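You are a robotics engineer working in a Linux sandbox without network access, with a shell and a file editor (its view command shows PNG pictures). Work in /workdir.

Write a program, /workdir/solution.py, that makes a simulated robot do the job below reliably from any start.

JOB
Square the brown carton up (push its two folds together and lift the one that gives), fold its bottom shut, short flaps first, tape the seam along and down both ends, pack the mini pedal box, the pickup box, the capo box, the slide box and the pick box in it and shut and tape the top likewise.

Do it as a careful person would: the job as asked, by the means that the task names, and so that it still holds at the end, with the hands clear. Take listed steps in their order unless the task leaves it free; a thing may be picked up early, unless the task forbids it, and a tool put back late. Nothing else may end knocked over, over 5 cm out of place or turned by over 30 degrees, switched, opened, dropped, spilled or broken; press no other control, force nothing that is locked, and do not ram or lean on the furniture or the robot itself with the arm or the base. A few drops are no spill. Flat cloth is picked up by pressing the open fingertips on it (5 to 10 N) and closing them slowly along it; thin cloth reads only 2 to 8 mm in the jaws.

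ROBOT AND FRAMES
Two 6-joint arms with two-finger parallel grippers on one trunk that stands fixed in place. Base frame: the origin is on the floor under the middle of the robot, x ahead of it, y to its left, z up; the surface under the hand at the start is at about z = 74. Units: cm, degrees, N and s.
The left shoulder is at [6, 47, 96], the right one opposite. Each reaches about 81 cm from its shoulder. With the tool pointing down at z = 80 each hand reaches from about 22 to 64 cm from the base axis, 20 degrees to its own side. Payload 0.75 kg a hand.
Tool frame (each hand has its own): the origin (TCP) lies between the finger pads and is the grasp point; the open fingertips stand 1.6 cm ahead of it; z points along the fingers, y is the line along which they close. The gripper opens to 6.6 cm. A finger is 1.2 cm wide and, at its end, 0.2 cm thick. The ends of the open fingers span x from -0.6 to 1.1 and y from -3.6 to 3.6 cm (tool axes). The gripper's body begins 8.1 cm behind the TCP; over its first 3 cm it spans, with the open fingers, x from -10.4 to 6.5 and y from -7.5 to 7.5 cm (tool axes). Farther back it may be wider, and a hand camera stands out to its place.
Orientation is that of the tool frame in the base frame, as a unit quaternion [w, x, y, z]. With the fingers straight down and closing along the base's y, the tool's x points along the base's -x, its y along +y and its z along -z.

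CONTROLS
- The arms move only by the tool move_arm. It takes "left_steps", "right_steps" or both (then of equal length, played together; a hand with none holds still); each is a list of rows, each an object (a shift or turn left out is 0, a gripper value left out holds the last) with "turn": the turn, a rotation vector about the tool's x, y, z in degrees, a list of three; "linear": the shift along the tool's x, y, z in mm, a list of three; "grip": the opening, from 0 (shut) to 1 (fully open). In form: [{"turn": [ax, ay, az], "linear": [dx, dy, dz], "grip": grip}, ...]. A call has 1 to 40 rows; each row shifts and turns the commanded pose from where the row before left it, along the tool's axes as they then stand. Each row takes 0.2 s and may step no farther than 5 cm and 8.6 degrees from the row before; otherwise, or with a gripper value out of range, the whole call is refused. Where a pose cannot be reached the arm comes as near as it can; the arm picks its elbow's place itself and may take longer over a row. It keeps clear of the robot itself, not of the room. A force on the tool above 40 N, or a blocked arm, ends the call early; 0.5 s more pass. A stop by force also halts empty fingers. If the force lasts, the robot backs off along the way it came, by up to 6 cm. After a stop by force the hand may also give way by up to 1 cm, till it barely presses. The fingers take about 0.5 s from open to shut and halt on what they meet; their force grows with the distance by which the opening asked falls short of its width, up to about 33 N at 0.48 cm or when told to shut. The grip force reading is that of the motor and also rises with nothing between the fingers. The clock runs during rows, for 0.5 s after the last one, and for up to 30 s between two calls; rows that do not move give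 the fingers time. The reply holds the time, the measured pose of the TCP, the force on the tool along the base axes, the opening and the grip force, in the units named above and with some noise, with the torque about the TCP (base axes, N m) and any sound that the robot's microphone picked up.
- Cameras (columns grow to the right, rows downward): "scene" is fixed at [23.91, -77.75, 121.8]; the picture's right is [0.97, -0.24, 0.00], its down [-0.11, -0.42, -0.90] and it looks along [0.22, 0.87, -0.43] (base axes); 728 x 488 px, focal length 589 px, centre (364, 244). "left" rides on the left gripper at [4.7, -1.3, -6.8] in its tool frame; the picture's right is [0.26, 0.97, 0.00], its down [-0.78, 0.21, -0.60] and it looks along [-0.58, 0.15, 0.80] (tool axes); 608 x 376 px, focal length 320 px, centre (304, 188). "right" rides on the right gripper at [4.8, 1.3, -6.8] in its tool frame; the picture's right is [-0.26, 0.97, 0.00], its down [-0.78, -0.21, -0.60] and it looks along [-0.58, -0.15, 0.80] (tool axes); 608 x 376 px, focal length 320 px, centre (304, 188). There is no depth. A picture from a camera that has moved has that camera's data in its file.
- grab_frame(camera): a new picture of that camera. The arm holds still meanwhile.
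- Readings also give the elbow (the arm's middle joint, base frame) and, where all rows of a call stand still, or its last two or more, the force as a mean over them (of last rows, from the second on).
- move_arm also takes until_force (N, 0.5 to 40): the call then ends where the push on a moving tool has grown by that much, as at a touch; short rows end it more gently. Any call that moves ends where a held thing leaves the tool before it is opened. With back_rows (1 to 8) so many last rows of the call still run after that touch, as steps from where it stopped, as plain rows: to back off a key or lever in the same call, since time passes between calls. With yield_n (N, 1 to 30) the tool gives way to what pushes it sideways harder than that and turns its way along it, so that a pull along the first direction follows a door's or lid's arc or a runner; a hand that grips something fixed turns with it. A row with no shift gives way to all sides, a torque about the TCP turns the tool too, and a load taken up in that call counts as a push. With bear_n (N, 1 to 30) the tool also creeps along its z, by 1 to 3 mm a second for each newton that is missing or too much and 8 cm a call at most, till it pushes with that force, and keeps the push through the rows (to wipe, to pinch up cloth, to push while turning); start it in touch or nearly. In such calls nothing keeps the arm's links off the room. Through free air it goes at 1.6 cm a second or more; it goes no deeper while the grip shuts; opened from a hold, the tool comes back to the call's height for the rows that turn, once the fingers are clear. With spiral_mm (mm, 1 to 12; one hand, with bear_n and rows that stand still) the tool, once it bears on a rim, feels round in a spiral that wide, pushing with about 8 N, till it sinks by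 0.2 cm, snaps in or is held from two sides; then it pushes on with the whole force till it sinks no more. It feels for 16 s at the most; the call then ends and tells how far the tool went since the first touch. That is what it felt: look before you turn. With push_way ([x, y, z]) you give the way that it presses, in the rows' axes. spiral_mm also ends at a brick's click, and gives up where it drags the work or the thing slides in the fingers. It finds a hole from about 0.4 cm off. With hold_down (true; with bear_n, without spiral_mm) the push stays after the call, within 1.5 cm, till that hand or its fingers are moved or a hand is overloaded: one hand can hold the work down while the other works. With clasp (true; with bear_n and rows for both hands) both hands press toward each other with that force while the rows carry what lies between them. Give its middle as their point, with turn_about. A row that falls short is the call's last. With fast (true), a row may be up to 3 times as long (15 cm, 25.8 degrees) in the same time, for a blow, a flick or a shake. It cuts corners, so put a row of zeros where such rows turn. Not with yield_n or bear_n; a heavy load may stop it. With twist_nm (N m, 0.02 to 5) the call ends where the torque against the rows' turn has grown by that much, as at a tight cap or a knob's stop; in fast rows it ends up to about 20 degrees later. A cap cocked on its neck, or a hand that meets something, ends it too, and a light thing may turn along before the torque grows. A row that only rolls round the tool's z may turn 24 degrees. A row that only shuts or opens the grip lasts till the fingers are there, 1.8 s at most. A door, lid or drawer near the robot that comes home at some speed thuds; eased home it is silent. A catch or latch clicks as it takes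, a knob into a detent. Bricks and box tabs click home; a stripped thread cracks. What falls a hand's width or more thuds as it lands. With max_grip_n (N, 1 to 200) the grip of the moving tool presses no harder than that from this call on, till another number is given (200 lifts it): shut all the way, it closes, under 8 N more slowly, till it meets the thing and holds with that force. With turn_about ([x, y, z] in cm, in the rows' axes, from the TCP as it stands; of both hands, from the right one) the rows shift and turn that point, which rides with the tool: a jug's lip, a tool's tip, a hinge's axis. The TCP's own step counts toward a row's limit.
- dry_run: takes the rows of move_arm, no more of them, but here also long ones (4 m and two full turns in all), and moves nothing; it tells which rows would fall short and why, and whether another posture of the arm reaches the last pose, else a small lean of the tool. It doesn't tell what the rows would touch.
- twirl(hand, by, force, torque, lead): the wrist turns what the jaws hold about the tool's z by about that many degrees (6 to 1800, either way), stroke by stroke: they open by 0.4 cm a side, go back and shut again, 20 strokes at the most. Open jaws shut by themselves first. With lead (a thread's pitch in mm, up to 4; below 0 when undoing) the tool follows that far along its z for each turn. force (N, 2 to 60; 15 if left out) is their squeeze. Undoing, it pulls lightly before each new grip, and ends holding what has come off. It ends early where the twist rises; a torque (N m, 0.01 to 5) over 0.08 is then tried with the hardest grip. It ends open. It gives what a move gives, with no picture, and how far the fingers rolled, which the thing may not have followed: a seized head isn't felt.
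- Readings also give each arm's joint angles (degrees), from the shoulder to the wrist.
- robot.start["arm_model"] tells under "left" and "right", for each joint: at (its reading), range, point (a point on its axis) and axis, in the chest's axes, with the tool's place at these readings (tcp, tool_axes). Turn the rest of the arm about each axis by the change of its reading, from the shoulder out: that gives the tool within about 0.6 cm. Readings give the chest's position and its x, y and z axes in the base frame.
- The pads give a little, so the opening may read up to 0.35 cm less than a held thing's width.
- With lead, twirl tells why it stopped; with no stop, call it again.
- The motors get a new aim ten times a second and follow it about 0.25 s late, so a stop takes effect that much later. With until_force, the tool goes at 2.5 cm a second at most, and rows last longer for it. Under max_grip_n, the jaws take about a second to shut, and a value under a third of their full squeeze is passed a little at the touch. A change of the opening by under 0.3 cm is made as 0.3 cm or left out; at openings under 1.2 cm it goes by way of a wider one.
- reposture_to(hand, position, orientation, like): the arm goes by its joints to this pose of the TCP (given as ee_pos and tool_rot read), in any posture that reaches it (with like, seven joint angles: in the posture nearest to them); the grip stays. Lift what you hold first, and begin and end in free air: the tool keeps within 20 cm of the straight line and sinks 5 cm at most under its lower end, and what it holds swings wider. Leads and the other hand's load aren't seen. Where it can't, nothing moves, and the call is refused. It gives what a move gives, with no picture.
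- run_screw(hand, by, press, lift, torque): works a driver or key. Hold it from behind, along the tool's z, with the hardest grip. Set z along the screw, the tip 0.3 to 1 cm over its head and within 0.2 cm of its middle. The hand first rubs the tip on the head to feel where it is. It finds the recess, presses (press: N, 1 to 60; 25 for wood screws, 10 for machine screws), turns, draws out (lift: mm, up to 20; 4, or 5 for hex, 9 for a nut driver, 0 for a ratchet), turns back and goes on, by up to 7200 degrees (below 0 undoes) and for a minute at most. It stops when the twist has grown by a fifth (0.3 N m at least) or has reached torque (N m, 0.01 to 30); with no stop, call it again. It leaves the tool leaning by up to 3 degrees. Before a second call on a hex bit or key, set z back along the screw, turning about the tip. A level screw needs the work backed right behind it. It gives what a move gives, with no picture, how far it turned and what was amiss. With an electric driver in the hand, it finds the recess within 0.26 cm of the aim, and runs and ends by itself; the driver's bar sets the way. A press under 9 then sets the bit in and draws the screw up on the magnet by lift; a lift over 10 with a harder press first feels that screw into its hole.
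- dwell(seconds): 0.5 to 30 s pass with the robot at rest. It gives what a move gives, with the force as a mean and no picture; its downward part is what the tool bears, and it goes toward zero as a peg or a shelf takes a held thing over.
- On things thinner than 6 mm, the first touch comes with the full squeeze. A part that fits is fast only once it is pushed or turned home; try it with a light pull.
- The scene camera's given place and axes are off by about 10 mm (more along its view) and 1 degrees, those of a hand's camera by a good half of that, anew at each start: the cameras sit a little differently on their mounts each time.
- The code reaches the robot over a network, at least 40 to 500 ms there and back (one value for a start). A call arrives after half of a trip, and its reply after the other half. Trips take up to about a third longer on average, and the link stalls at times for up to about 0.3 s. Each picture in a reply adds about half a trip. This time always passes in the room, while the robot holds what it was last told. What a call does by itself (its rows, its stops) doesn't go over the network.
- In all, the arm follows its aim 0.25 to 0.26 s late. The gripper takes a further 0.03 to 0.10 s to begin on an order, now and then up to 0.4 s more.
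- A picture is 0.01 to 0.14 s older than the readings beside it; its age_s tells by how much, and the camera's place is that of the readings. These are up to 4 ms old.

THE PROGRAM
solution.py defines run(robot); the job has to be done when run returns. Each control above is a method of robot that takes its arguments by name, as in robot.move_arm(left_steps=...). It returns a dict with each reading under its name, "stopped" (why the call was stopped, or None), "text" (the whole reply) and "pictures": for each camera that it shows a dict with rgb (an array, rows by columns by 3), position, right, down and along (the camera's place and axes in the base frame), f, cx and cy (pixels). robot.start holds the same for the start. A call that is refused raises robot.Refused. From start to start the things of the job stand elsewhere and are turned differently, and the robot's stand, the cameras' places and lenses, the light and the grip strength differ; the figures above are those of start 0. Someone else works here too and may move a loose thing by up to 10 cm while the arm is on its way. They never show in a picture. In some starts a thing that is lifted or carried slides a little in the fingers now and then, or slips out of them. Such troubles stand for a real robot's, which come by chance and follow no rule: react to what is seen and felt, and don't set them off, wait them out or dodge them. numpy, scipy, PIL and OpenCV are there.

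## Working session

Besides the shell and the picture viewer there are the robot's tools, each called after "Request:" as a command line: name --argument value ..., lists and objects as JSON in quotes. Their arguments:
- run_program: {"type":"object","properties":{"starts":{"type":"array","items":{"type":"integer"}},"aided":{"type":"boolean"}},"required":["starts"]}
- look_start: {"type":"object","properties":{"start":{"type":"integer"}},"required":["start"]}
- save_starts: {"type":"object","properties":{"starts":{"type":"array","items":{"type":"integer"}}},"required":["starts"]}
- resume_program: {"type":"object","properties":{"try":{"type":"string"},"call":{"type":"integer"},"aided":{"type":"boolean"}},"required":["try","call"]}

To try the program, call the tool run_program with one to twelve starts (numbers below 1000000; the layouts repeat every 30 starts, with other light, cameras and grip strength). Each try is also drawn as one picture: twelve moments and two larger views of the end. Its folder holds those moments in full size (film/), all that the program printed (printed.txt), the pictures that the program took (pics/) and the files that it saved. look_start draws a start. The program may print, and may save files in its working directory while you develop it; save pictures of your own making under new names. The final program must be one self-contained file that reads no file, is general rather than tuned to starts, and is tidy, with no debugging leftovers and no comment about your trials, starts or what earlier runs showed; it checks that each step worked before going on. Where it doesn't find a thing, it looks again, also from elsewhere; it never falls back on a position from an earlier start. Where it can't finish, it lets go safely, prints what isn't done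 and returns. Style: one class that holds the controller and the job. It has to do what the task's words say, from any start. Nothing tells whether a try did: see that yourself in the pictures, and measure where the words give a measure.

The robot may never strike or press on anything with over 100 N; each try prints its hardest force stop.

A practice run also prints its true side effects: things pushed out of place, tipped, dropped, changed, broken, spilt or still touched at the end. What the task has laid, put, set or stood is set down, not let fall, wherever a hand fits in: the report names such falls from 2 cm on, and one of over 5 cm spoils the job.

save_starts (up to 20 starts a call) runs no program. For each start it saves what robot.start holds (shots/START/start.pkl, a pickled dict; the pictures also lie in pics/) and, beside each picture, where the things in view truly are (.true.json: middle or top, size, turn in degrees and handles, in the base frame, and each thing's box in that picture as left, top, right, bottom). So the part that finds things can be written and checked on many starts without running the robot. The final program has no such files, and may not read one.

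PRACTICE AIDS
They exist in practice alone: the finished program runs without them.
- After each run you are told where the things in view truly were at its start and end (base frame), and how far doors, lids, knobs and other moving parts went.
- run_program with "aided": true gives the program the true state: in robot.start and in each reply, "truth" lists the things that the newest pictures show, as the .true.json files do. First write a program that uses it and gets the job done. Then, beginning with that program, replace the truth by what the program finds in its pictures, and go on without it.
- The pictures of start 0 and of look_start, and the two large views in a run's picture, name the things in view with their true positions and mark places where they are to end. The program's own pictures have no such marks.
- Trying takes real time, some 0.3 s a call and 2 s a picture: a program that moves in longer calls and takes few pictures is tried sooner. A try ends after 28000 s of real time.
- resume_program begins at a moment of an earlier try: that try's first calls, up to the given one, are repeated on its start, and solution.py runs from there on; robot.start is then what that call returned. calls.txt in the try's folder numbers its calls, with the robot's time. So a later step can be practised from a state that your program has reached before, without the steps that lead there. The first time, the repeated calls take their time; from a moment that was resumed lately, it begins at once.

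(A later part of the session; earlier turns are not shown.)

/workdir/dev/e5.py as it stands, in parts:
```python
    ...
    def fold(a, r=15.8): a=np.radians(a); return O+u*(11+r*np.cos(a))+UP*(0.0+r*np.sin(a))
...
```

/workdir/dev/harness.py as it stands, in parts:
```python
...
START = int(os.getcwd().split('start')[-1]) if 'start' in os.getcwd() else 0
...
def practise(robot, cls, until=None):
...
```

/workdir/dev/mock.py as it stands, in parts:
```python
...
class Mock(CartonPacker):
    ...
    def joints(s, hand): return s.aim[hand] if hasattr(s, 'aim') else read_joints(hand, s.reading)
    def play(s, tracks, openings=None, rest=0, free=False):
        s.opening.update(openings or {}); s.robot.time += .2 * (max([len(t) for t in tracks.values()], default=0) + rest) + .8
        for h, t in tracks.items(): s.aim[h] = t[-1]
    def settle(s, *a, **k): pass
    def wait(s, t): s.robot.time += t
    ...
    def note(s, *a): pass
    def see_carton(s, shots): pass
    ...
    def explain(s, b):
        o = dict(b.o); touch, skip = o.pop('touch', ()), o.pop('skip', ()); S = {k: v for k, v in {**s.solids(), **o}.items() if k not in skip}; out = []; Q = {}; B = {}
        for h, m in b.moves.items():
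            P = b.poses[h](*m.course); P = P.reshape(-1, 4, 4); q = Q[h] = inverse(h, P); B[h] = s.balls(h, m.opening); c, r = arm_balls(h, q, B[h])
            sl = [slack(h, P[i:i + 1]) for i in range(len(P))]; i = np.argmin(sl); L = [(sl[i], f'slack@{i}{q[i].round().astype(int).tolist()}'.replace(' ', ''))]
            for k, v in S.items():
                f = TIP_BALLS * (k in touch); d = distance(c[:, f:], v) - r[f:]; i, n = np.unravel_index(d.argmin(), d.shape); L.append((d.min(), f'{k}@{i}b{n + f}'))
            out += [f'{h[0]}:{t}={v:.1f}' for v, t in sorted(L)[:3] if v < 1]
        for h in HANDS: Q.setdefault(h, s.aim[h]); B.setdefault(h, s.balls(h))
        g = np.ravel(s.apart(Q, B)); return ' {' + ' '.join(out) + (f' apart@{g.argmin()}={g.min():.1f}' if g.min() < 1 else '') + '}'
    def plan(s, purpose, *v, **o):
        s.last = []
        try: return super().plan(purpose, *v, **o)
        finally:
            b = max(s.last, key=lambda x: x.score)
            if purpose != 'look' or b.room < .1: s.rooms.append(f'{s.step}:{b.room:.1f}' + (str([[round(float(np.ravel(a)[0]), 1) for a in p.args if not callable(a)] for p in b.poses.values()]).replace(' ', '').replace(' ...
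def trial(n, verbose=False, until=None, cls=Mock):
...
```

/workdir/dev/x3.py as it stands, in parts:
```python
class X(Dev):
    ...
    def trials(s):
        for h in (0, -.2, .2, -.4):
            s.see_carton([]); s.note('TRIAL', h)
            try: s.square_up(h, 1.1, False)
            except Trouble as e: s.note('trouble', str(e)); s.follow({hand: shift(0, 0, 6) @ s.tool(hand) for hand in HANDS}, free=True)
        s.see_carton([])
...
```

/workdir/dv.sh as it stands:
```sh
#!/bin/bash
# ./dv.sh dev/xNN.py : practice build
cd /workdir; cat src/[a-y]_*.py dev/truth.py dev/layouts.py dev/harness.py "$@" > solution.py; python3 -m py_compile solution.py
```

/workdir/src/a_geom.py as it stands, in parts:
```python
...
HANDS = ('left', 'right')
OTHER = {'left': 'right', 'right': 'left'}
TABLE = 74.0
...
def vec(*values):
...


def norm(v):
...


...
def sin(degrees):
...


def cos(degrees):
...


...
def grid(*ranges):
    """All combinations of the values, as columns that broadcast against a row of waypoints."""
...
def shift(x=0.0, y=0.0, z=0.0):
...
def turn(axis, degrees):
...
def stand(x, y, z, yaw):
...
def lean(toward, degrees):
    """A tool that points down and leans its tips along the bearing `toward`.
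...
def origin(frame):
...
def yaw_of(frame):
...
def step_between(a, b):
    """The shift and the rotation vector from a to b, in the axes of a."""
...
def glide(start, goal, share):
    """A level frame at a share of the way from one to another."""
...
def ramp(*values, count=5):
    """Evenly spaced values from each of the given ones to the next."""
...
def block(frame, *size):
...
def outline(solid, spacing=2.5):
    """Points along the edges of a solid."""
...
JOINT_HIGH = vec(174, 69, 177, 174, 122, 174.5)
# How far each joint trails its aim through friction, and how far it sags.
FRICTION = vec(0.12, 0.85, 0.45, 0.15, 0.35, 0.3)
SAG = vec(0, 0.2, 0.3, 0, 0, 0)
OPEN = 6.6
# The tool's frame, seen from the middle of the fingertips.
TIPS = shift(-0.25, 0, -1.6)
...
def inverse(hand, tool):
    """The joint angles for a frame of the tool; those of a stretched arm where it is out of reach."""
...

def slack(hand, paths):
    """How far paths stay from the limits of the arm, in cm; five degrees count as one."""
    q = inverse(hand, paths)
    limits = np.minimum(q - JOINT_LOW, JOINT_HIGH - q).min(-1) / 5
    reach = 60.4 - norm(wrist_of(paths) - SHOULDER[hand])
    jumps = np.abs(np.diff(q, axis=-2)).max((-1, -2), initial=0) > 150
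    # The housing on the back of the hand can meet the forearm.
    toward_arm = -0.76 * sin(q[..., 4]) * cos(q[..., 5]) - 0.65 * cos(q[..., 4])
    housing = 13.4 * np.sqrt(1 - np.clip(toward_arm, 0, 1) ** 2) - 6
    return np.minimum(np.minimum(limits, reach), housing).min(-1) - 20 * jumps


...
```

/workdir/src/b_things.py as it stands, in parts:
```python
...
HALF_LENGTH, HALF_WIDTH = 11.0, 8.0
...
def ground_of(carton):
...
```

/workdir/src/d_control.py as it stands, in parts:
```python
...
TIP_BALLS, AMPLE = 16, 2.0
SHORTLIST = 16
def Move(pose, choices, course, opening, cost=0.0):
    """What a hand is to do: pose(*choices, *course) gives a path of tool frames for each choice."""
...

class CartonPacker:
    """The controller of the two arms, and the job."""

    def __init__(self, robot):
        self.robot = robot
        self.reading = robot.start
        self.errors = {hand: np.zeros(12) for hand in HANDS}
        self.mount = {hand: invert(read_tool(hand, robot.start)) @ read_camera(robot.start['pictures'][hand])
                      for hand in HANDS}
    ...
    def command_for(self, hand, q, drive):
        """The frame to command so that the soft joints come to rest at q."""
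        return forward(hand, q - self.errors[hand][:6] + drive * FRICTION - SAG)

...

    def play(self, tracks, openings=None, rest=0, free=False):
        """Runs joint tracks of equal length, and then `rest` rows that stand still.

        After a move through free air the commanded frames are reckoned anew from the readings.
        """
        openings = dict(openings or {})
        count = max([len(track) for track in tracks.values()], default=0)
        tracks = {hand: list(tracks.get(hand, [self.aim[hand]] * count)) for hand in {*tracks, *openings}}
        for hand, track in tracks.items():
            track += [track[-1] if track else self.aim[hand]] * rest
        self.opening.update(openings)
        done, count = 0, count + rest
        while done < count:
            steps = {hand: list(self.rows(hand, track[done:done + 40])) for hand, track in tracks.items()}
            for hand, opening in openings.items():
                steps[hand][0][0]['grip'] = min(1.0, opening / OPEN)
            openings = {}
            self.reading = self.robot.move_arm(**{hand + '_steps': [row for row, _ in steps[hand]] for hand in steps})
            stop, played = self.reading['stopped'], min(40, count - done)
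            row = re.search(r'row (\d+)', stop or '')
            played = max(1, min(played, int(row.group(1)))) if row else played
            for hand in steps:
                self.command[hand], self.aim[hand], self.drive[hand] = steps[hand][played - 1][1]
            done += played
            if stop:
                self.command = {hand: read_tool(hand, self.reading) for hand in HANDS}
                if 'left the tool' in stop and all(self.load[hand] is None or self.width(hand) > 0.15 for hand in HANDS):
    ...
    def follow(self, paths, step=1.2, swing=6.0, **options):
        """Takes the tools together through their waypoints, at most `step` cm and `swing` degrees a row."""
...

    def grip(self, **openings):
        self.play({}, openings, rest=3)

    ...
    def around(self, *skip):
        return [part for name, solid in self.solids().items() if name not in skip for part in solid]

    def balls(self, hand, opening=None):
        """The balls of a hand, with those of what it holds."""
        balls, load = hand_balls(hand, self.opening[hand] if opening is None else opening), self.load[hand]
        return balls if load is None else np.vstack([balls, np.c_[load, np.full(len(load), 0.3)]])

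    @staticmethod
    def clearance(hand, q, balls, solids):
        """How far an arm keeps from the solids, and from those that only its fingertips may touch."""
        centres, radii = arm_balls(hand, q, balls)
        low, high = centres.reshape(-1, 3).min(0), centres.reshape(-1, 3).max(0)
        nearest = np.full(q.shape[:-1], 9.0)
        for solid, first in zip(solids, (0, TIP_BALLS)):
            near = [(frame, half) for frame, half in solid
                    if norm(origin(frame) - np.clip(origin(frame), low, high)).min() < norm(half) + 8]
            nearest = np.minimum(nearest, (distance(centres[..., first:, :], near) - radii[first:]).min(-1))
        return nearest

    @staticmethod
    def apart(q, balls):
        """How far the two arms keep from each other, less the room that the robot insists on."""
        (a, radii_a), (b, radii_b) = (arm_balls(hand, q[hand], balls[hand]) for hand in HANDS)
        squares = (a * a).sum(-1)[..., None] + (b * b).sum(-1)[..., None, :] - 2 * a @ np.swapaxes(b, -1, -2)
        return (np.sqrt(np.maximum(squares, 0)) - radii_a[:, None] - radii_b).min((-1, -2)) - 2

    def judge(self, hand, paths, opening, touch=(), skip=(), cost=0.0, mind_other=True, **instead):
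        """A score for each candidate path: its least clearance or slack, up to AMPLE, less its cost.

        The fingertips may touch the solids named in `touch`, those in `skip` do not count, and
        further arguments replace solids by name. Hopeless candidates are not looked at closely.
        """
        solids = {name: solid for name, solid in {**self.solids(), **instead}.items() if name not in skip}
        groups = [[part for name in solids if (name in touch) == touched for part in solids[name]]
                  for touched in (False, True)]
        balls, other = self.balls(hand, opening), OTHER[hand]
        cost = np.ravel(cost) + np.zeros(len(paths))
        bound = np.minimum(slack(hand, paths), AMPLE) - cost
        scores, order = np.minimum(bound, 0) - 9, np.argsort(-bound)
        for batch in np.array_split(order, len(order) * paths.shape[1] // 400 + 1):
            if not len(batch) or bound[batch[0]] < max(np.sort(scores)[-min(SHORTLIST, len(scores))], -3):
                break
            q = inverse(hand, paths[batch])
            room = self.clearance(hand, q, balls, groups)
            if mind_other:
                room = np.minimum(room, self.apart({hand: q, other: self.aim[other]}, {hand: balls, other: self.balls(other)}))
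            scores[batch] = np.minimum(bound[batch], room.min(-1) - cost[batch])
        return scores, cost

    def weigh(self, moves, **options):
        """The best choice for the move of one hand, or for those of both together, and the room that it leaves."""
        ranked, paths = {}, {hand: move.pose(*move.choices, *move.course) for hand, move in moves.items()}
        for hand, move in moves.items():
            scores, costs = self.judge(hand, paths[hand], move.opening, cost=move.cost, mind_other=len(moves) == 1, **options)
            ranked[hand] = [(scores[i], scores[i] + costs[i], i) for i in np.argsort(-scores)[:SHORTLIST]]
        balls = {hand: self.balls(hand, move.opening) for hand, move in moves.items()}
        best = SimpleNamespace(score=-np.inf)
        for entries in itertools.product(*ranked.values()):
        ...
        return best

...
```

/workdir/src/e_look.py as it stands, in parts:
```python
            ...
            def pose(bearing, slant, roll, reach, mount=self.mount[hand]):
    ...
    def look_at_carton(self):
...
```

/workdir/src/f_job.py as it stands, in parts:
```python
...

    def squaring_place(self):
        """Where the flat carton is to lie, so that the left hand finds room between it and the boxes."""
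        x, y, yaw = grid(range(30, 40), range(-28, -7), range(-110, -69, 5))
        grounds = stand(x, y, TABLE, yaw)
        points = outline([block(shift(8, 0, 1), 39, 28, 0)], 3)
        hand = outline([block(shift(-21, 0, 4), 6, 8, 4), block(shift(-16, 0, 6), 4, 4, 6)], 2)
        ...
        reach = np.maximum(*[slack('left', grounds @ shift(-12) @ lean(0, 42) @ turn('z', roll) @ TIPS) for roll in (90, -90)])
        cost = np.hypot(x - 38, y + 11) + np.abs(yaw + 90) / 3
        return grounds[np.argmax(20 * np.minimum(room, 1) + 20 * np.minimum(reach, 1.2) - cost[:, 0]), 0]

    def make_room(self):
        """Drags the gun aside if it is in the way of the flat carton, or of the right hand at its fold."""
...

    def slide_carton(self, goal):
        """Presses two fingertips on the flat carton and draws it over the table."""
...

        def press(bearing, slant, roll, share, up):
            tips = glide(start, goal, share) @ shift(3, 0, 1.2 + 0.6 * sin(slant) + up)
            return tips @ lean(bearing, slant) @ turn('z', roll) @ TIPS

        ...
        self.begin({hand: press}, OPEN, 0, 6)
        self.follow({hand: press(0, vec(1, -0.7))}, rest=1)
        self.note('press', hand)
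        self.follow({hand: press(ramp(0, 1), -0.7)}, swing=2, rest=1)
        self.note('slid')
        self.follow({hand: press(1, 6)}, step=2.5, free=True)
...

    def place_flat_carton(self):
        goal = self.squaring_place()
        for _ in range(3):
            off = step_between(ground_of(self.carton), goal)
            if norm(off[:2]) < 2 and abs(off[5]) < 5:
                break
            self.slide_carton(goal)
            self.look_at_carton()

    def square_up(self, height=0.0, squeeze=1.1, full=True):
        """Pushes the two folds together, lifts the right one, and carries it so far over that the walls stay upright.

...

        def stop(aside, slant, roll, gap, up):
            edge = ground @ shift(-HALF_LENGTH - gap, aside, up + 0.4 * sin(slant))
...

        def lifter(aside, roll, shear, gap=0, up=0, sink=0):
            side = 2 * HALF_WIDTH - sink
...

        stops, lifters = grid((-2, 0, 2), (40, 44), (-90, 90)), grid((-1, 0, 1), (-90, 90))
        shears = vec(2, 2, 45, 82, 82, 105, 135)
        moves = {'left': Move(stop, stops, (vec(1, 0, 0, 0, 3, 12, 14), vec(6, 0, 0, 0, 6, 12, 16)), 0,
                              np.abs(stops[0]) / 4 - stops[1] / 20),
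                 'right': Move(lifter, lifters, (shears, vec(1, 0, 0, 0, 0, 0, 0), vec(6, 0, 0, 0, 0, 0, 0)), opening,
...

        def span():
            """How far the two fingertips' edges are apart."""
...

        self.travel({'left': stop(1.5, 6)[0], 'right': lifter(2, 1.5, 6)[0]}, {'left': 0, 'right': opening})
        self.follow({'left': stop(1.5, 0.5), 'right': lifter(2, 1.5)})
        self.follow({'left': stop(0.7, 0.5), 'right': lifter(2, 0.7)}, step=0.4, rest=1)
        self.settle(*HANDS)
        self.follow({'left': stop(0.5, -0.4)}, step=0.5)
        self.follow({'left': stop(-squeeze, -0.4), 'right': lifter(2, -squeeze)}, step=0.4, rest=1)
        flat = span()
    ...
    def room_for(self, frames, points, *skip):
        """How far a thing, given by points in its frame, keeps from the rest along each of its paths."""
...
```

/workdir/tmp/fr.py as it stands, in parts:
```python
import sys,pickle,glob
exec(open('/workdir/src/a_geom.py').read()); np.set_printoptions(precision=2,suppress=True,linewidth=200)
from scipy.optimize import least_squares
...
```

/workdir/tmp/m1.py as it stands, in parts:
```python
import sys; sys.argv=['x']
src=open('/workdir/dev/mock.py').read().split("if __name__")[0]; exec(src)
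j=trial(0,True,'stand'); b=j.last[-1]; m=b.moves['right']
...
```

```bash
cd /workdir; python3 - <<'EOF'
p='src/a_geom.py'; s=open(p).read()
s=s.replace('''# How far each joint trails its aim through friction, and how far it sags.
FRICTION = vec(0.12, 0.85, 0.45, 0.15, 0.35, 0.3)
SAG = vec(0, 0.2, 0.3, 0, 0, 0)
''','')
s=s.replace('''def slack(hand, paths):''','''def lag(q, drive):
    """How far the soft joints stay behind their aims: through friction against the way they are driven, and by sagging."""
    forearm = sin(q[1] + q[2])
    load = sin(q[1] + 11) + 0.67 * forearm
    return drive * vec(0.14, 0.53 + 0.43 * abs(load), 0.43, 0.15, 0.25, 0.15) - vec(0, 1.13 * load, 0.42 * forearm, 0, 0, 0)


def slack(hand, paths):''')
open(p,'w').write(s)
p='src/d_control.py'; s=open(p).read()
s=s.replace("q - self.errors[hand][:6] + drive * FRICTION - SAG","q - self.errors[hand][:6] + lag(q, drive)")
a=s.index('    def settle('); b=s.index('    def grip(')
s=s[:a]+s[b:]
s=s.replace("def play(self, tracks, openings=None, rest=0, free=False):","def play(self, tracks, openings=None, rest=0, free=False, **feel):")
s=s.replace("for hand in steps})\n            stop, played","for hand in steps}, **feel)\n            stop, played")
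open(p,'w').write(s)
p='dev/mock.py'; s=open(p).read()
s=s.replace("rest=0, free=False):","rest=0, free=False, **feel):")
open(p,'w').write(s)
p='src/f_job.py'; s=open(p).read()
s=s.replace('''        self.follow({hand: press(0, vec(1, -0.7))}, rest=1)
        self.note('press', hand)
        self.follow({hand: press(ramp(0, 1), -0.7)}, swing=2, rest=1)
''','''        self.follow({hand: press(0, vec(1, 0.2))})
        self.follow({hand: press(ramp(0, 1), 0.2)}, rest=1, bear_n=8)
''')
s=s.replace('''        x, y, yaw = grid(range(30, 40), range(-28, -7), range(-110, -69, 5))
        grounds = stand(x, y, TABLE, yaw)
''','''        x, y = grid(range(28, 44), range(-28, -7))
        grounds = stand(x, y, TABLE, yaw_of(ground_of(self.carton)))
''').replace("cost = np.hypot(x - 38, y + 11) + np.abs(yaw + 90) / 3","cost = np.hypot(x - 38, y + 11)")
a=s.index('    def place_flat_carton'); b=s.index('    def square_up')
s=s[:a]+'''    def place_flat_carton(self):
        for _ in range(3):
            goal = self.squaring_place()
            if norm(origin(goal - ground_of(self.carton))) < 2.2:
                break
            self.slide_carton(goal)
            self.look_at_carton()

'''+s[b:]
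s=s.replace('''        self.follow({'left': stop(1.5, 0.5), 'right': lifter(2, 1.5)})
        self.follow({'left': stop(0.7, 0.5), 'right': lifter(2, 0.7)}, step=0.4, rest=1)
        self.settle(*HANDS)
        self.follow({'left': stop(0.5, -0.4)}, step=0.5)
''','''        self.follow({'left': stop(vec(1.5, 1.1), vec(1.8, 0.8)), 'right': lifter(2, vec(1.5, 1.1), vec(1.6, 0.6))}, rest=1, free=True)
        self.follow({'left': stop(0.7, -0.4), 'right': lifter(2, 0.7)}, step=0.3, rest=1)
        span()
''').replace("squeeze=1.1","squeeze=1.25")
open(p,'w').write(s)
EOF
sed -i 's/s.square_up(h, 1.1, False)/s.square_up(h, 1.25, False)/' dev/x3.py
OMP_NUM_THREADS=1 python3 dev/mock.py u=stand 2>&1 | cut -c1-230
```

```text
0 ok 99s cpu4 room:2.0 place:2.0 (36.9,-18.9,74.6,-98) square:1.9 stand:1.7 (40.0,-14.0,87.1,-40)
1 ok 103s cpu3 room:2.0 place:2.0 (39.9,-18.8,74.6,-77) square:2.0 stand:1.7 (40.0,-14.0,87.1,-40)
2 ok 88s cpu3 place:2.0 (38.0,-19.0,74.6,-90) square:2.0 stand:1.7 (37.0,-14.0,87.1,-40)
3 ok 98s cpu4 room:2.0 place:2.0 (37.3,-19.0,74.6,-95) square:2.0 stand:1.7 (37.0,-14.0,87.1,-40)
4 ok 73s cpu3 (40.5,-19.9,74.6,-70) square:0.7 stand:1.8 (38.0,-14.0,87.1,-40)
5 ok 100s cpu4 room:2.0 place:2.0 (37.5,-20.0,74.6,-94) square:2.0 stand:1.7 (37.0,-14.0,87.1,-40)
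6 TROUBLE square: there is no room to square the carton up [419, 39, 224] 16s cpu0 place:2.0 (37.4,-18.6,74.6,-109) square:-0.6 {l:mini pedal box@1b41=-0.6}
7 ok 98s cpu4 room:2.0 place:2.0 (37.5,-20.8,74.6,-101) square:1.9 stand:1.7 (38.0,-14.0,87.1,-40)
8 ok 102s cpu4 room:2.0 place:2.0 (36.0,-19.0,74.6,-90) square:2.0 stand:1.7 (35.0,-19.0,87.1,-55)
9 ok 103s cpu3 room:2.0 place:2.0 (36.0,-28.0,74.6,-90) square:1.8 stand:1.7 (37.0,-14.0,87.1,-40)
10 ok 103s cpu4 room:2.0 place:2.0 (38.2,-24.0,74.6,-89) square:1.7 stand:1.7 (37.0,-14.0,87.1,-40)
11 ok 88s cpu3 place:2.0 (38.0,-19.0,74.6,-90) square:2.0 stand:1.7 (37.0,-14.0,87.1,-40)
12 ok 93s cpu3 place:2.0 (33.9,-33.0,74.6,-91) square:1.8 stand:1.7 (37.0,-16.0,87.1,-40)
13 ok 102s cpu4 room:2.0 place:2.0 (38.0,-20.0,74.6,-90) square:1.8 stand:1.7 (36.0,-14.0,87.1,-45)
14 ok 89s cpu3 place:2.0 (38.0,-19.0,74.6,-90) square:2.0 stand:1.7 (37.0,-14.0,87.1,-40)
15 ok 100s cpu4 room:2.0 place:2.0 (37.0,-19.0,74.6,-90) square:1.7 stand:1.7 (39.0,-14.0,87.1,-40)
16 ok 104s cpu3 room:2.0 place:2.0 (37.2,-32.7,74.6,-74) square:1.8 stand:1.6 (35.0,-19.0,87.1,-55)
17 ok 100s cpu3 room:2.0 place:2.0 (38.0,-19.0,74.6,-90) square:2.0 stand:1.7 (37.0,-14.0,87.1,-40)
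18 TROUBLE square: there is no room to square the carton up [419, 39, 224] 18s cpu0 place:2.0 (37.7,-17.7,74.6,-107) square:-0.5 {l:slide box@1b41=-0.5 l:tray@1b0=-0.4 l:mini pedal box@1b3=-0.1}
19 ok 92s cpu4 place:2.0 (39.1,-18.9,74.6,-82) square:2.0 stand:1.7 (39.0,-14.0,87.1,-40)
20 ok 104s cpu4 room:2.0 place:2.0 (35.3,-25.0,74.6,-88) square:1.4 stand:1.7 (40.0,-14.0,87.1,-40)
21 ok 108s cpu3 room:2.0 place:2.0 (37.6,-30.8,74.6,-78) square:1.9 stand:1.6 (35.0,-19.0,87.1,-55)
22 TROUBLE square: there is no room to square the carton up [419, 39, 224] 17s cpu0 place:2.0 (37.8,-18.7,74.6,-106) square:-0.6 {l:tray@1b6=-0.6 l:slide box@1b33=-0.5 l:pick box@1b14=-0.4}
23 ok 88s cpu4 place:2.0 (36.0,-20.0,74.6,-90) square:1.9 stand:1.7 (35.0,-19.0,87.1,-55)
24 ok 103s cpu3 room:2.0 place:2.0 (37.8,-21.0,74.6,-91) square:1.9 stand:1.7 (37.0,-14.0,87.1,-40)
25 ok 100s cpu3 room:2.0 place:2.0 (38.0,-26.0,74.6,-90) square:1.9 stand:1.7 (37.0,-14.0,87.1,-40)
26 ok 106s cpu3 room:2.0 place:2.0 (40.5,-31.6,74.6,-71) square:1.7 stand:1.6 (37.0,-14.0,87.1,-40)
27 ok 93s cpu4 place:2.0 (40.0,-18.7,74.6,-75) square:2.0 stand:1.7 (39.0,-14.0,87.1,-40)
28 ok 98s cpu3 room:2.0 place:2.0 (42.0,-28.0,74.6,-90) square:1.6 stand:2.0 (37.0,-15.0,87.1,-40)
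29 ok 99s cpu4 room:2.0 place:2.0 (38.0,-19.0,74.6,-90) square:2.0 stand:1.7 (37.0,-14.0,87.1,-40)
```

```bash
cd /workdir; cat > tmp/m1.py <<'EOF'
import sys; sys.argv=['x']
src=open('/workdir/dev/mock.py').read().split("if __name__")[0]; exec(src)
for yaw in (-107,-90,-72):
  for x,y in ((38,-11),(34,-20),(34,-27)):
    for b in (0,15):
      for roll in (90,-90):
        T=stand(x,y,TABLE,yaw)@shift(-12)@lean(b,42)@turn('z',roll)@TIPS
        print(yaw,x,y,b,roll,slack('left',T[None]).round(1),inverse('left',T).round().astype(int),end=' | ')
      print()
EOF
python3 tmp/m1.py
```

```text
-107 38 -11 0 90 1.9 [ -40   54   74  -56   48 -165] | -107 38 -11 0 -90 2.8 [-39  55  73 -55  49  14] | 
-107 38 -11 15 90 1.5 [ -42   49   85  -66   34 -167] | -107 38 -11 15 -90 3.8 [-42  50  84 -65  35  12] | 
-107 34 -20 0 90 -1.0 [ -50   61   61  -51   46 -180] | -107 34 -20 0 -90 1.5 [-49  61  59 -51  47  -1] | 
-107 34 -20 15 90 0.0 [-52  55  72 -57  31 174] | -107 34 -20 15 -90 2.6 [-52  56  71 -56  31  -6] | 
-107 34 -27 0 90 -2.5 [-54  82  17 -38  60 157] | -107 34 -27 0 -90 -3.1 [-54  84  11 -37  62 -25] | 
-107 34 -27 15 90 0.2 [-57  68  45 -40  38 151] | -107 34 -27 15 -90 0.0 [-56  69  43 -39  39 -29] | 
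-90 38 -11 0 90 3.1 [ -45   45   95  -76   29 -159] | -90 38 -11 0 -90 4.7 [-44  46  94 -75  30  20] | 
-90 38 -11 15 90 2.3 [ -49   43  101  -97   17 -153] | -90 38 -11 15 -90 2.3 [-48  43 100 -95  18  26] | 
-90 34 -20 0 90 -1.1 [-56  51  82 -65  25 180] | -90 34 -20 0 -90 3.5 [-55  51  81 -64  25  -1] | 
-90 34 -20 15 90 0.8 [-60  49  86 -69  11 171] | -90 34 -20 15 -90 1.1 [-59  49  86 -69  11 -10] | 
-90 34 -27 0 90 1.5 [-60  61  59 -44  29 154] | -90 34 -27 0 -90 1.4 [-59  62  58 -43  30 -27] | 
-90 34 -27 15 90 2.1 [-63  59  65 -27  17 125] | -90 34 -27 15 -90 2.0 [-63  59  64 -28  17 -54] | 
-72 38 -11 0 90 1.5 [ -54   40  106 -121   14 -135] | -72 38 -11 0 -90 1.6 [ -54   40  106 -119   14   43] | 
-72 38 -11 15 90 0.6 [-60  40 107 169   9 -81] | -72 38 -11 15 -90 0.5 [-59  40 107 172   9  97] | 
-72 34 -20 0 90 -0.2 [-65  47  90 -80   5 176] | -72 34 -20 0 -90 -0.2 [-64  47  90 -80   5  -5] | 
-72 34 -20 15 90 0.5 [-70  47  90  79   9   2] | -72 34 -20 15 -90 -0.8 [ -69   47   90   80    8 -179] | 
-72 34 -27 0 90 1.3 [-68  57  69 -12  13 104] | -72 34 -27 0 -90 1.4 [-68  57  69 -13  13 -74] | 
-72 34 -27 15 90 2.3 [-72  57  67  36  17  44] | -72 34 -27 15 -90 2.2 [ -72   57   68   36   17 -135] | 
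```

```bash
cd /workdir; python3 - <<'EOF'
p='src/f_job.py'; s=open(p).read()
a=s.index('    def squaring_place'); b=s.index('    def make_room')
s=s[:a]+'''    @staticmethod
    def stop_pose(ground, bearing, slant, roll, gap=0, up=0):
        """The left hand with its shut fingertips on the table, as a stop for the left fold."""
        edge = ground @ shift(-HALF_LENGTH - gap, 0, up + 0.4 * sin(slant))
        return edge @ lean(bearing, slant) @ shift(0.2) @ turn('z', roll) @ TIPS

    def squaring_place(self):
        """Where the flat carton is to lie, so that the left hand finds room between it and the boxes."""
        yaw = yaw_of(ground_of(self.carton))

        def stop(x, y, bearing, roll, gap):
            return self.stop_pose(stand(x, y, TABLE, yaw), bearing, 42, roll, gap)

        x, y, bearing, _ = choices = grid(range(29, 44, 2), np.arange(-29, -7, 1.5), (-14, 0, 14), (-90, 90))
        room = self.room_for(stand(x, y, TABLE, yaw), outline([block(shift(8, 0, 1), 38, 26, 0)]), 'carton', 'gun', 'handle')
        cost = np.hypot(x - 38, y + 11) / 20 + np.abs(bearing) / 70 + np.maximum(2 - room[:, None], 0)
        move = Move(stop, choices, (vec(1.5),), 0, cost)
        found = self.plan('square the carton up', {'left': move}, skip=('carton', 'table'), mind_other=False)['left']
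        return stand(found.args[0][0], found.args[1][0], TABLE, yaw)

'''+s[b:]
a=s.index('        def stop(aside, slant, roll, gap, up):'); b=s.index('        def lifter(')
s=s[:a]+s[b:]
s=s.replace("stops, lifters = grid((-2, 0, 2), (40, 44), (-90, 90)), grid((-1, 0, 1), (-90, 90))","stops, lifters = grid(range(-21, 22, 7), (40, 44), (-90, 90)), grid((-1, 0, 1), (-90, 90))")
s=s.replace("Move(stop, stops, (vec(1, 0, 0, 0, 3, 12, 14), vec(6, 0, 0, 0, 6, 12, 16)), 0,\n                              np.abs(stops[0]) / 4 - stops[1] / 20)","Move(partial(self.stop_pose, ground), stops, (vec(1.5, 1, 0, 0, 3, 12, 14), vec(6, 0, 0, 0, 6, 12, 16)), 0,\n                              np.abs(stops[0]) / 40 - stops[1] / 20)")
open(p,'w').write(s)
p='src/d_control.py'; s=open(p).read()
s=s.replace("scores, costs = self.judge(hand, paths[hand], move.opening, cost=move.cost, mind_other=len(moves) == 1, **options)","scores, costs = self.judge(hand, paths[hand], move.opening, cost=move.cost, **{'mind_other': len(moves) == 1, **options})")
open(p,'w').write(s)
p='dev/mock.py'; s=open(p).read()
s=s.replace("o = dict(b.o); touch","o = dict(b.o); o.pop('mind_other', 0); touch").replace("for a in p.args if not callable(a)]","for a in p.args if not callable(a) and np.size(a) == 1]")
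open(p,'w').write(s)
EOF
OMP_NUM_THREADS=1 python3 dev/mock.py u=stand 2>&1 | sed 's/place:[0-9.]* //g' | cut -c1-200; ./dv.sh dev/x3.py
```

```text
0 ok 100s cpu3 room:2.0 room:2.0 (37.9,-21.9,74.6,-98) square:2.0 stand:1.7 (40.0,-14.0,87.1,-40)
1 ok 103s cpu3 room:2.0 room:2.0 (40.9,-18.8,74.6,-77) square:2.0 stand:1.8 (40.0,-14.0,87.1,-40)
2 ok 87s cpu3 room:2.0 (39.0,-19.0,74.6,-90) square:2.0 stand:1.7 (37.0,-14.0,87.1,-40)
3 ok 99s cpu3 room:2.0 room:2.0 (38.3,-19.0,74.6,-95) square:2.0 stand:1.7 (37.0,-14.0,87.1,-40)
4 ok 92s cpu3 room:2.0 (39.8,-15.5,74.6,-70) square:1.9 stand:1.8 (38.0,-14.0,87.1,-40)
5 ok 100s cpu4 room:2.0 room:2.0 (38.5,-20.5,74.6,-94) square:2.0 stand:1.7 (37.0,-14.0,87.1,-40)
6 ok 68s cpu3 room:1.4 (37.0,-24.0,74.6,-109) square:1.2 stand:1.7 (37.0,-14.0,87.1,-40)
7 ok 99s cpu3 room:2.0 room:2.0 (37.5,-21.8,74.6,-101) square:1.9 stand:1.7 (38.0,-14.0,87.1,-40)
8 ok 102s cpu4 room:2.0 room:2.0 (35.0,-19.0,74.6,-90) square:2.0 stand:1.7 (35.0,-19.0,87.1,-55)
9 ok 101s cpu4 room:2.0 room:2.0 (37.0,-29.5,74.6,-90) square:1.9 stand:1.7 (37.0,-14.0,87.1,-40)
10 ok 104s cpu4 room:2.0 room:2.0 (35.2,-25.0,74.6,-89) square:1.9 stand:1.7 (37.0,-14.0,87.1,-40)
11 ok 88s cpu4 room:2.0 (39.0,-19.0,74.6,-90) square:2.0 stand:1.7 (37.0,-14.0,87.1,-40)
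12 ok 100s cpu3 room:1.8 room:2.0 (34.9,-34.0,74.6,-91) square:1.8 stand:1.7 (37.0,-16.0,87.1,-40)
13 ok 102s cpu4 room:2.0 room:2.0 (37.0,-20.5,74.6,-90) square:1.9 stand:1.7 (36.0,-14.0,87.1,-45)
14 ok 89s cpu4 room:2.0 (37.0,-19.0,74.6,-90) square:2.0 stand:1.7 (37.0,-14.0,87.1,-40)
15 ok 100s cpu4 room:2.0 room:2.0 (37.0,-20.5,74.6,-90) square:2.0 stand:1.7 (39.0,-14.0,87.1,-40)
16 ok 105s cpu3 room:1.8 room:2.0 (37.2,-36.7,74.6,-74) square:1.2 stand:1.4 (35.0,-19.0,87.1,-55)
17 ok 100s cpu4 room:2.0 room:2.0 (39.0,-19.0,74.6,-90) square:2.0 stand:1.7 (37.0,-14.0,87.1,-40)
18 TROUBLE room: there is no room to square the carton up [371, 366, 39, 224] 0s cpu0 room:-0.4 {l:tray@0b1=-0.4 l:slide box@0b19=-0.4 l:mini pedal box@0b0=-0.2}
19 ok 92s cpu4 room:2.0 (40.1,-18.9,74.6,-82) square:2.0 stand:1.7 (39.0,-14.0,87.1,-40)
20 ok 104s cpu3 room:2.0 room:2.0 (39.3,-31.0,74.6,-88) square:2.0 stand:1.7 (40.0,-14.0,87.1,-40)
21 ok 107s cpu4 room:2.0 room:2.0 (36.6,-24.8,74.6,-78) square:1.9 stand:1.7 (35.0,-19.0,87.1,-55)
22 TROUBLE room: there is no room to square the carton up [371, 366, 39, 224] 0s cpu0 room:-0.0 {l:tray@0b12=-0.0 l:pick box@0b41=0.3 l:pickup box@0b33=0.4}
23 ok 68s cpu4 room:2.0 (35.0,-22.0,74.6,-90) square:2.0 stand:1.7 (35.0,-19.0,87.1,-55)
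24 ok 104s cpu3 room:2.0 room:2.0 (38.8,-23.5,74.6,-91) square:2.0 stand:1.7 (37.0,-14.0,87.1,-40)
25 ok 100s cpu4 room:2.0 room:2.0 (39.0,-28.0,74.6,-90) square:2.0 stand:1.7 (37.0,-14.0,87.1,-40)
26 ok 107s cpu3 room:2.0 room:2.0 (39.5,-29.1,74.6,-71) square:1.6 stand:1.6 (37.0,-14.0,87.1,-40)
27 ok 93s cpu3 room:2.0 (39.0,-18.7,74.6,-75) square:2.0 stand:1.7 (39.0,-14.0,87.1,-40)
28 ok 100s cpu4 room:2.0 room:2.0 (37.0,-32.5,74.6,-90) square:1.8 stand:1.7 (37.0,-15.0,87.1,-40)
29 ok 99s cpu4 room:2.0 room:2.0 (37.0,-19.0,74.6,-90) square:2.0 stand:1.7 (37.0,-14.0,87.1,-40)
```

```bash
cd /workdir; python3 - <<'EOF'
p='src/f_job.py'; s=open(p).read()
s=s.replace("grid(range(29, 44, 2), np.arange(-29, -7, 1.5), (-14, 0, 14), (-90, 90))","grid(range(27, 44, 2), np.arange(-31, -7, 1.5), (-14, 0, 14, 28), (-90, 90))")
s=s.replace("grid(range(-21, 22, 7), (40, 44), (-90, 90))","grid(range(-21, 36, 7), (40, 44), (-90, 90))")
s=s.replace("np.hypot(x - 38, y + 11) / 20 + np.abs(bearing) / 70","np.hypot(x - 38, y + 11) / 20 + (bearing / 35) ** 2")
open(p,'w').write(s)
EOF
OMP_NUM_THREADS=1 python3 dev/mock.py -v u=stand 18 22 16 6 12 2>&1 | sed 's/place:[0-9.]* //g' | cut -c1-300; ./dv.sh dev/x3.py
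```

```text
18 TROUBLE room: there is no room to square the carton up [371, 366, 39, 224] 0s cpu0 room:-0.4[[39,-11.5,-14,90]] {l:tray@0b1=-0.4 l:mini pedal box@0b4=-0.4 l:capo box@0b21=-0.1}
22 TROUBLE room: there is no room to square the carton up [371, 366, 39, 224] 0s cpu0 room:-0.2[[41,-16,0,-90]] {l:tray@0b8=-0.2 l:pick box@0b41=0.2 l:pickup box@0b16=0.6}
16 ok 105s cpu4 room:1.9[[35,-28,0,-90]] room:2.0[[0,0,180]] place:1.9[[35,-28,0,-90]] place:2.0[[0,0,0]] place:1.9[[35,-28,0,-90]] (37.2,-35.7,74.6,-74) square:1.5[[-7,44,-90],[0,90]] stand:1.6[[0,10,0,10,14,0]] (35.0,-19.0,87.1,-55)
6 ok 68s cpu3 room:1.4[[41,-16,14,-90]] place:1.4[[41,-16,14,-90]] (37.0,-24.0,74.6,-109) square:1.2[[7,44,-90],[0,90]] stand:1.7[[-1,3,0,-10,14,0]] (37.0,-14.0,87.1,-40)
12 ok 96s cpu4 room:2.0[[35,-25,14,90]] place:2.0[[35,-25,14,90]] place:2.0[[0,0,0]] place:2.0[[35,-25,14,90]] (34.9,-33.0,74.6,-91) square:1.6[[0,40,90],[0,90]] stand:1.7[[-1,3,0,-10,14,0]] (37.0,-16.0,87.1,-40)
```

```bash
cd /workdir; python3 - <<'EOF'
p='src/d_control.py'; s=open(p).read()
a=s.index('    def judge('); b=s.index('    def plan(')
s=s[:a]+'''    def judge(self, hand, paths, opening, cost, mind_other, touch=(), skip=(), **instead):
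        """The best candidate paths: for each its score, the least clearance or slack that it leaves, and its index.

        The fingertips may touch the solids named in `touch`, those in `skip` do not count, and
        further arguments replace solids by name. Hopeless candidates are not looked at closely.
        """
        solids = {name: solid for name, solid in {**self.solids(), **instead}.items() if name not in skip}
        groups = [[part for name in solids if (name in touch) == touched for part in solids[name]]
                  for touched in (False, True)]
        balls, other = self.balls(hand, opening), OTHER[hand]
        cost, rooms = np.ravel(cost) + np.zeros(len(paths)), slack(hand, paths)
        best = []
        for batch in np.array_split(np.argsort(cost - worth(rooms)), len(paths) * paths.shape[1] // 400 + 1):
            if not len(batch) or len(best) == SHORTLIST and worth(rooms[batch[0]]) - cost[batch[0]] < max(best[-1][0], -25):
                break
            q = inverse(hand, paths[batch])
            room = self.clearance(hand, q, balls, groups)
            if mind_other:
                room = np.minimum(room, self.apart({hand: q, other: self.aim[other]}, {hand: balls, other: self.balls(other)}))
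            room = np.minimum(room.min(-1), rooms[batch])
            best = sorted(best + list(zip(worth(room) - cost[batch], room, batch)), reverse=True)[:SHORTLIST]
        return best

    def weigh(self, moves, mind_other=True, **options):
        """The best choice for the move of one hand, or for those of both together, and the room that it leaves."""
        paths = {hand: move.pose(*move.choices, *move.course) for hand, move in moves.items()}
        ranked = [self.judge(hand, paths[hand], move.opening, move.cost, mind_other and len(moves) == 1, **options)
                  for hand, move in moves.items()]
        balls = {hand: self.balls(hand, move.opening) for hand, move in moves.items()}
        best = SimpleNamespace(score=-np.inf)
        for entries in itertools.product(*ranked):
            scores, rooms, indices = zip(*entries)
            if sum(scores) > best.score:
                q = {hand: inverse(hand, paths[hand][i]) for hand, i in zip(moves, indices)}
                gap = self.apart(q, balls).min() if len(moves) == 2 else AMPLE
                score = sum(scores) + worth(gap + 1) - AMPLE + min(worth(gap), 0)
                if score > best.score:
                    best = SimpleNamespace(score=score, room=min(*rooms, gap), poses={
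                        hand: partial(move.pose, *[column[i] for column in move.choices])
                        for (hand, move), i in zip(moves.items(), indices)})
        return best

'''+s[b:]
s=s.replace('''class CartonPacker:''','''def worth(room):
    """What so much clearance or slack is worth to the planner."""
    return np.minimum(room, AMPLE) + 10 * np.clip(room - 0.5, -0.5, 0)


class CartonPacker:''')
open(p,'w').write(s)
p='src/f_job.py'; s=open(p).read()
s=s.replace('''    def slide_carton(self, goal):''','''    def slide_carton(self, goal, at=10, loops=2, radius=2):''')
s=s.replace('''            tips = glide(start, goal, share) @ shift(3, 0, 1.2 + 0.6 * sin(slant) + up)
''','''            swirl = shift(radius * sin(360 * loops * share), radius * (cos(360 * loops * share) - 1) / 2)
            tips = glide(start, goal, share) @ swirl @ shift(at, 0, 1.2 + 0.6 * sin(slant) + up)
''').replace("press(ramp(0, 1), 0.2)}, rest=1, bear_n=8)","press(ramp(0, 1, count=32), 0.2)}, rest=1, bear_n=8)")
s=s.replace("stand(x, y, TABLE, yaw_of(ground_of(self.carton)))","XX").replace("        yaw = yaw_of(ground_of(self.carton))\n","        yaw = np.clip(yaw_of(ground_of(self.carton)), -94, -84)\n")
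s=s.replace("(-14, 0, 14, 28)","(-14, 0, 14)").replace("if norm(origin(goal - ground_of(self.carton))) < 2.2:","off = step_between(ground_of(self.carton), goal)\n            if norm(off[:2]) < 2.2 and abs(off[5]) < 4:")
open(p,'w').write(s)
EOF
cat > dev/x4.py <<'EOF'
exec(open('/workdir/dev/x3.py').read().split('def run')[0].replace('class X','class X3'))
class X(X3):
    def turns(s):
        s.slide_carton(s.squaring_place()); s.see_carton([])
        for i, (at, loops, r) in enumerate([(10, 0, 0), (10, 2, 2), (3, 2, 2), (12, 0, 0), (12, 3, 1), (10, 3, 1)]):
            g = ground_of(s.carton); d = 14 if yaw_of(g) < -90 else -14; s.note('TURN', at, loops, r, d)
            s.slide_carton(g @ shift(at) @ turn('z', d) @ shift(-at), at, loops, r); s.see_carton([])
    def steps(s):
        L = super().steps(); return L[:2] + [('turns', s.turns)] * (START in (3, 26)) + L[2:]
def run(robot): practise(robot, X)
EOF
OMP_NUM_THREADS=1 python3 dev/mock.py u=stand 18 22 16 6 12 4 2>&1 | sed 's/place:[0-9.]* //g' | cut -c1-300; ./dv.sh dev/x4.py
```

```text
18 ok 96s cpu4 room:1.4 (34.4,-36.0,74.6,-94) square:1.2 stand:1.7 (36.0,-22.0,87.1,-40)
22 ok 100s cpu3 room:2.0 room:2.0 (36.4,-31.5,74.6,-94) square:1.8 stand:1.7 (37.0,-14.0,87.1,-40)
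16 ok 101s cpu4 room:2.0 room:2.0 (35.8,-25.5,74.6,-84) square:2.1 stand:1.7 (35.0,-19.0,87.1,-55)
6 ok 103s cpu4 room:2.0 room:2.0 (36.4,-28.5,74.6,-94) square:2.1 stand:1.7 (37.0,-14.0,87.1,-40)
12 ok 95s cpu4 room:2.0 (34.9,-33.0,74.6,-91) square:1.6 stand:1.7 (37.0,-16.0,87.1,-40)
4 ok 106s cpu3 room:2.0 room:2.0 (39.8,-19.5,74.6,-84) square:2.1 stand:1.7 (38.0,-14.0,87.1,-40)
```

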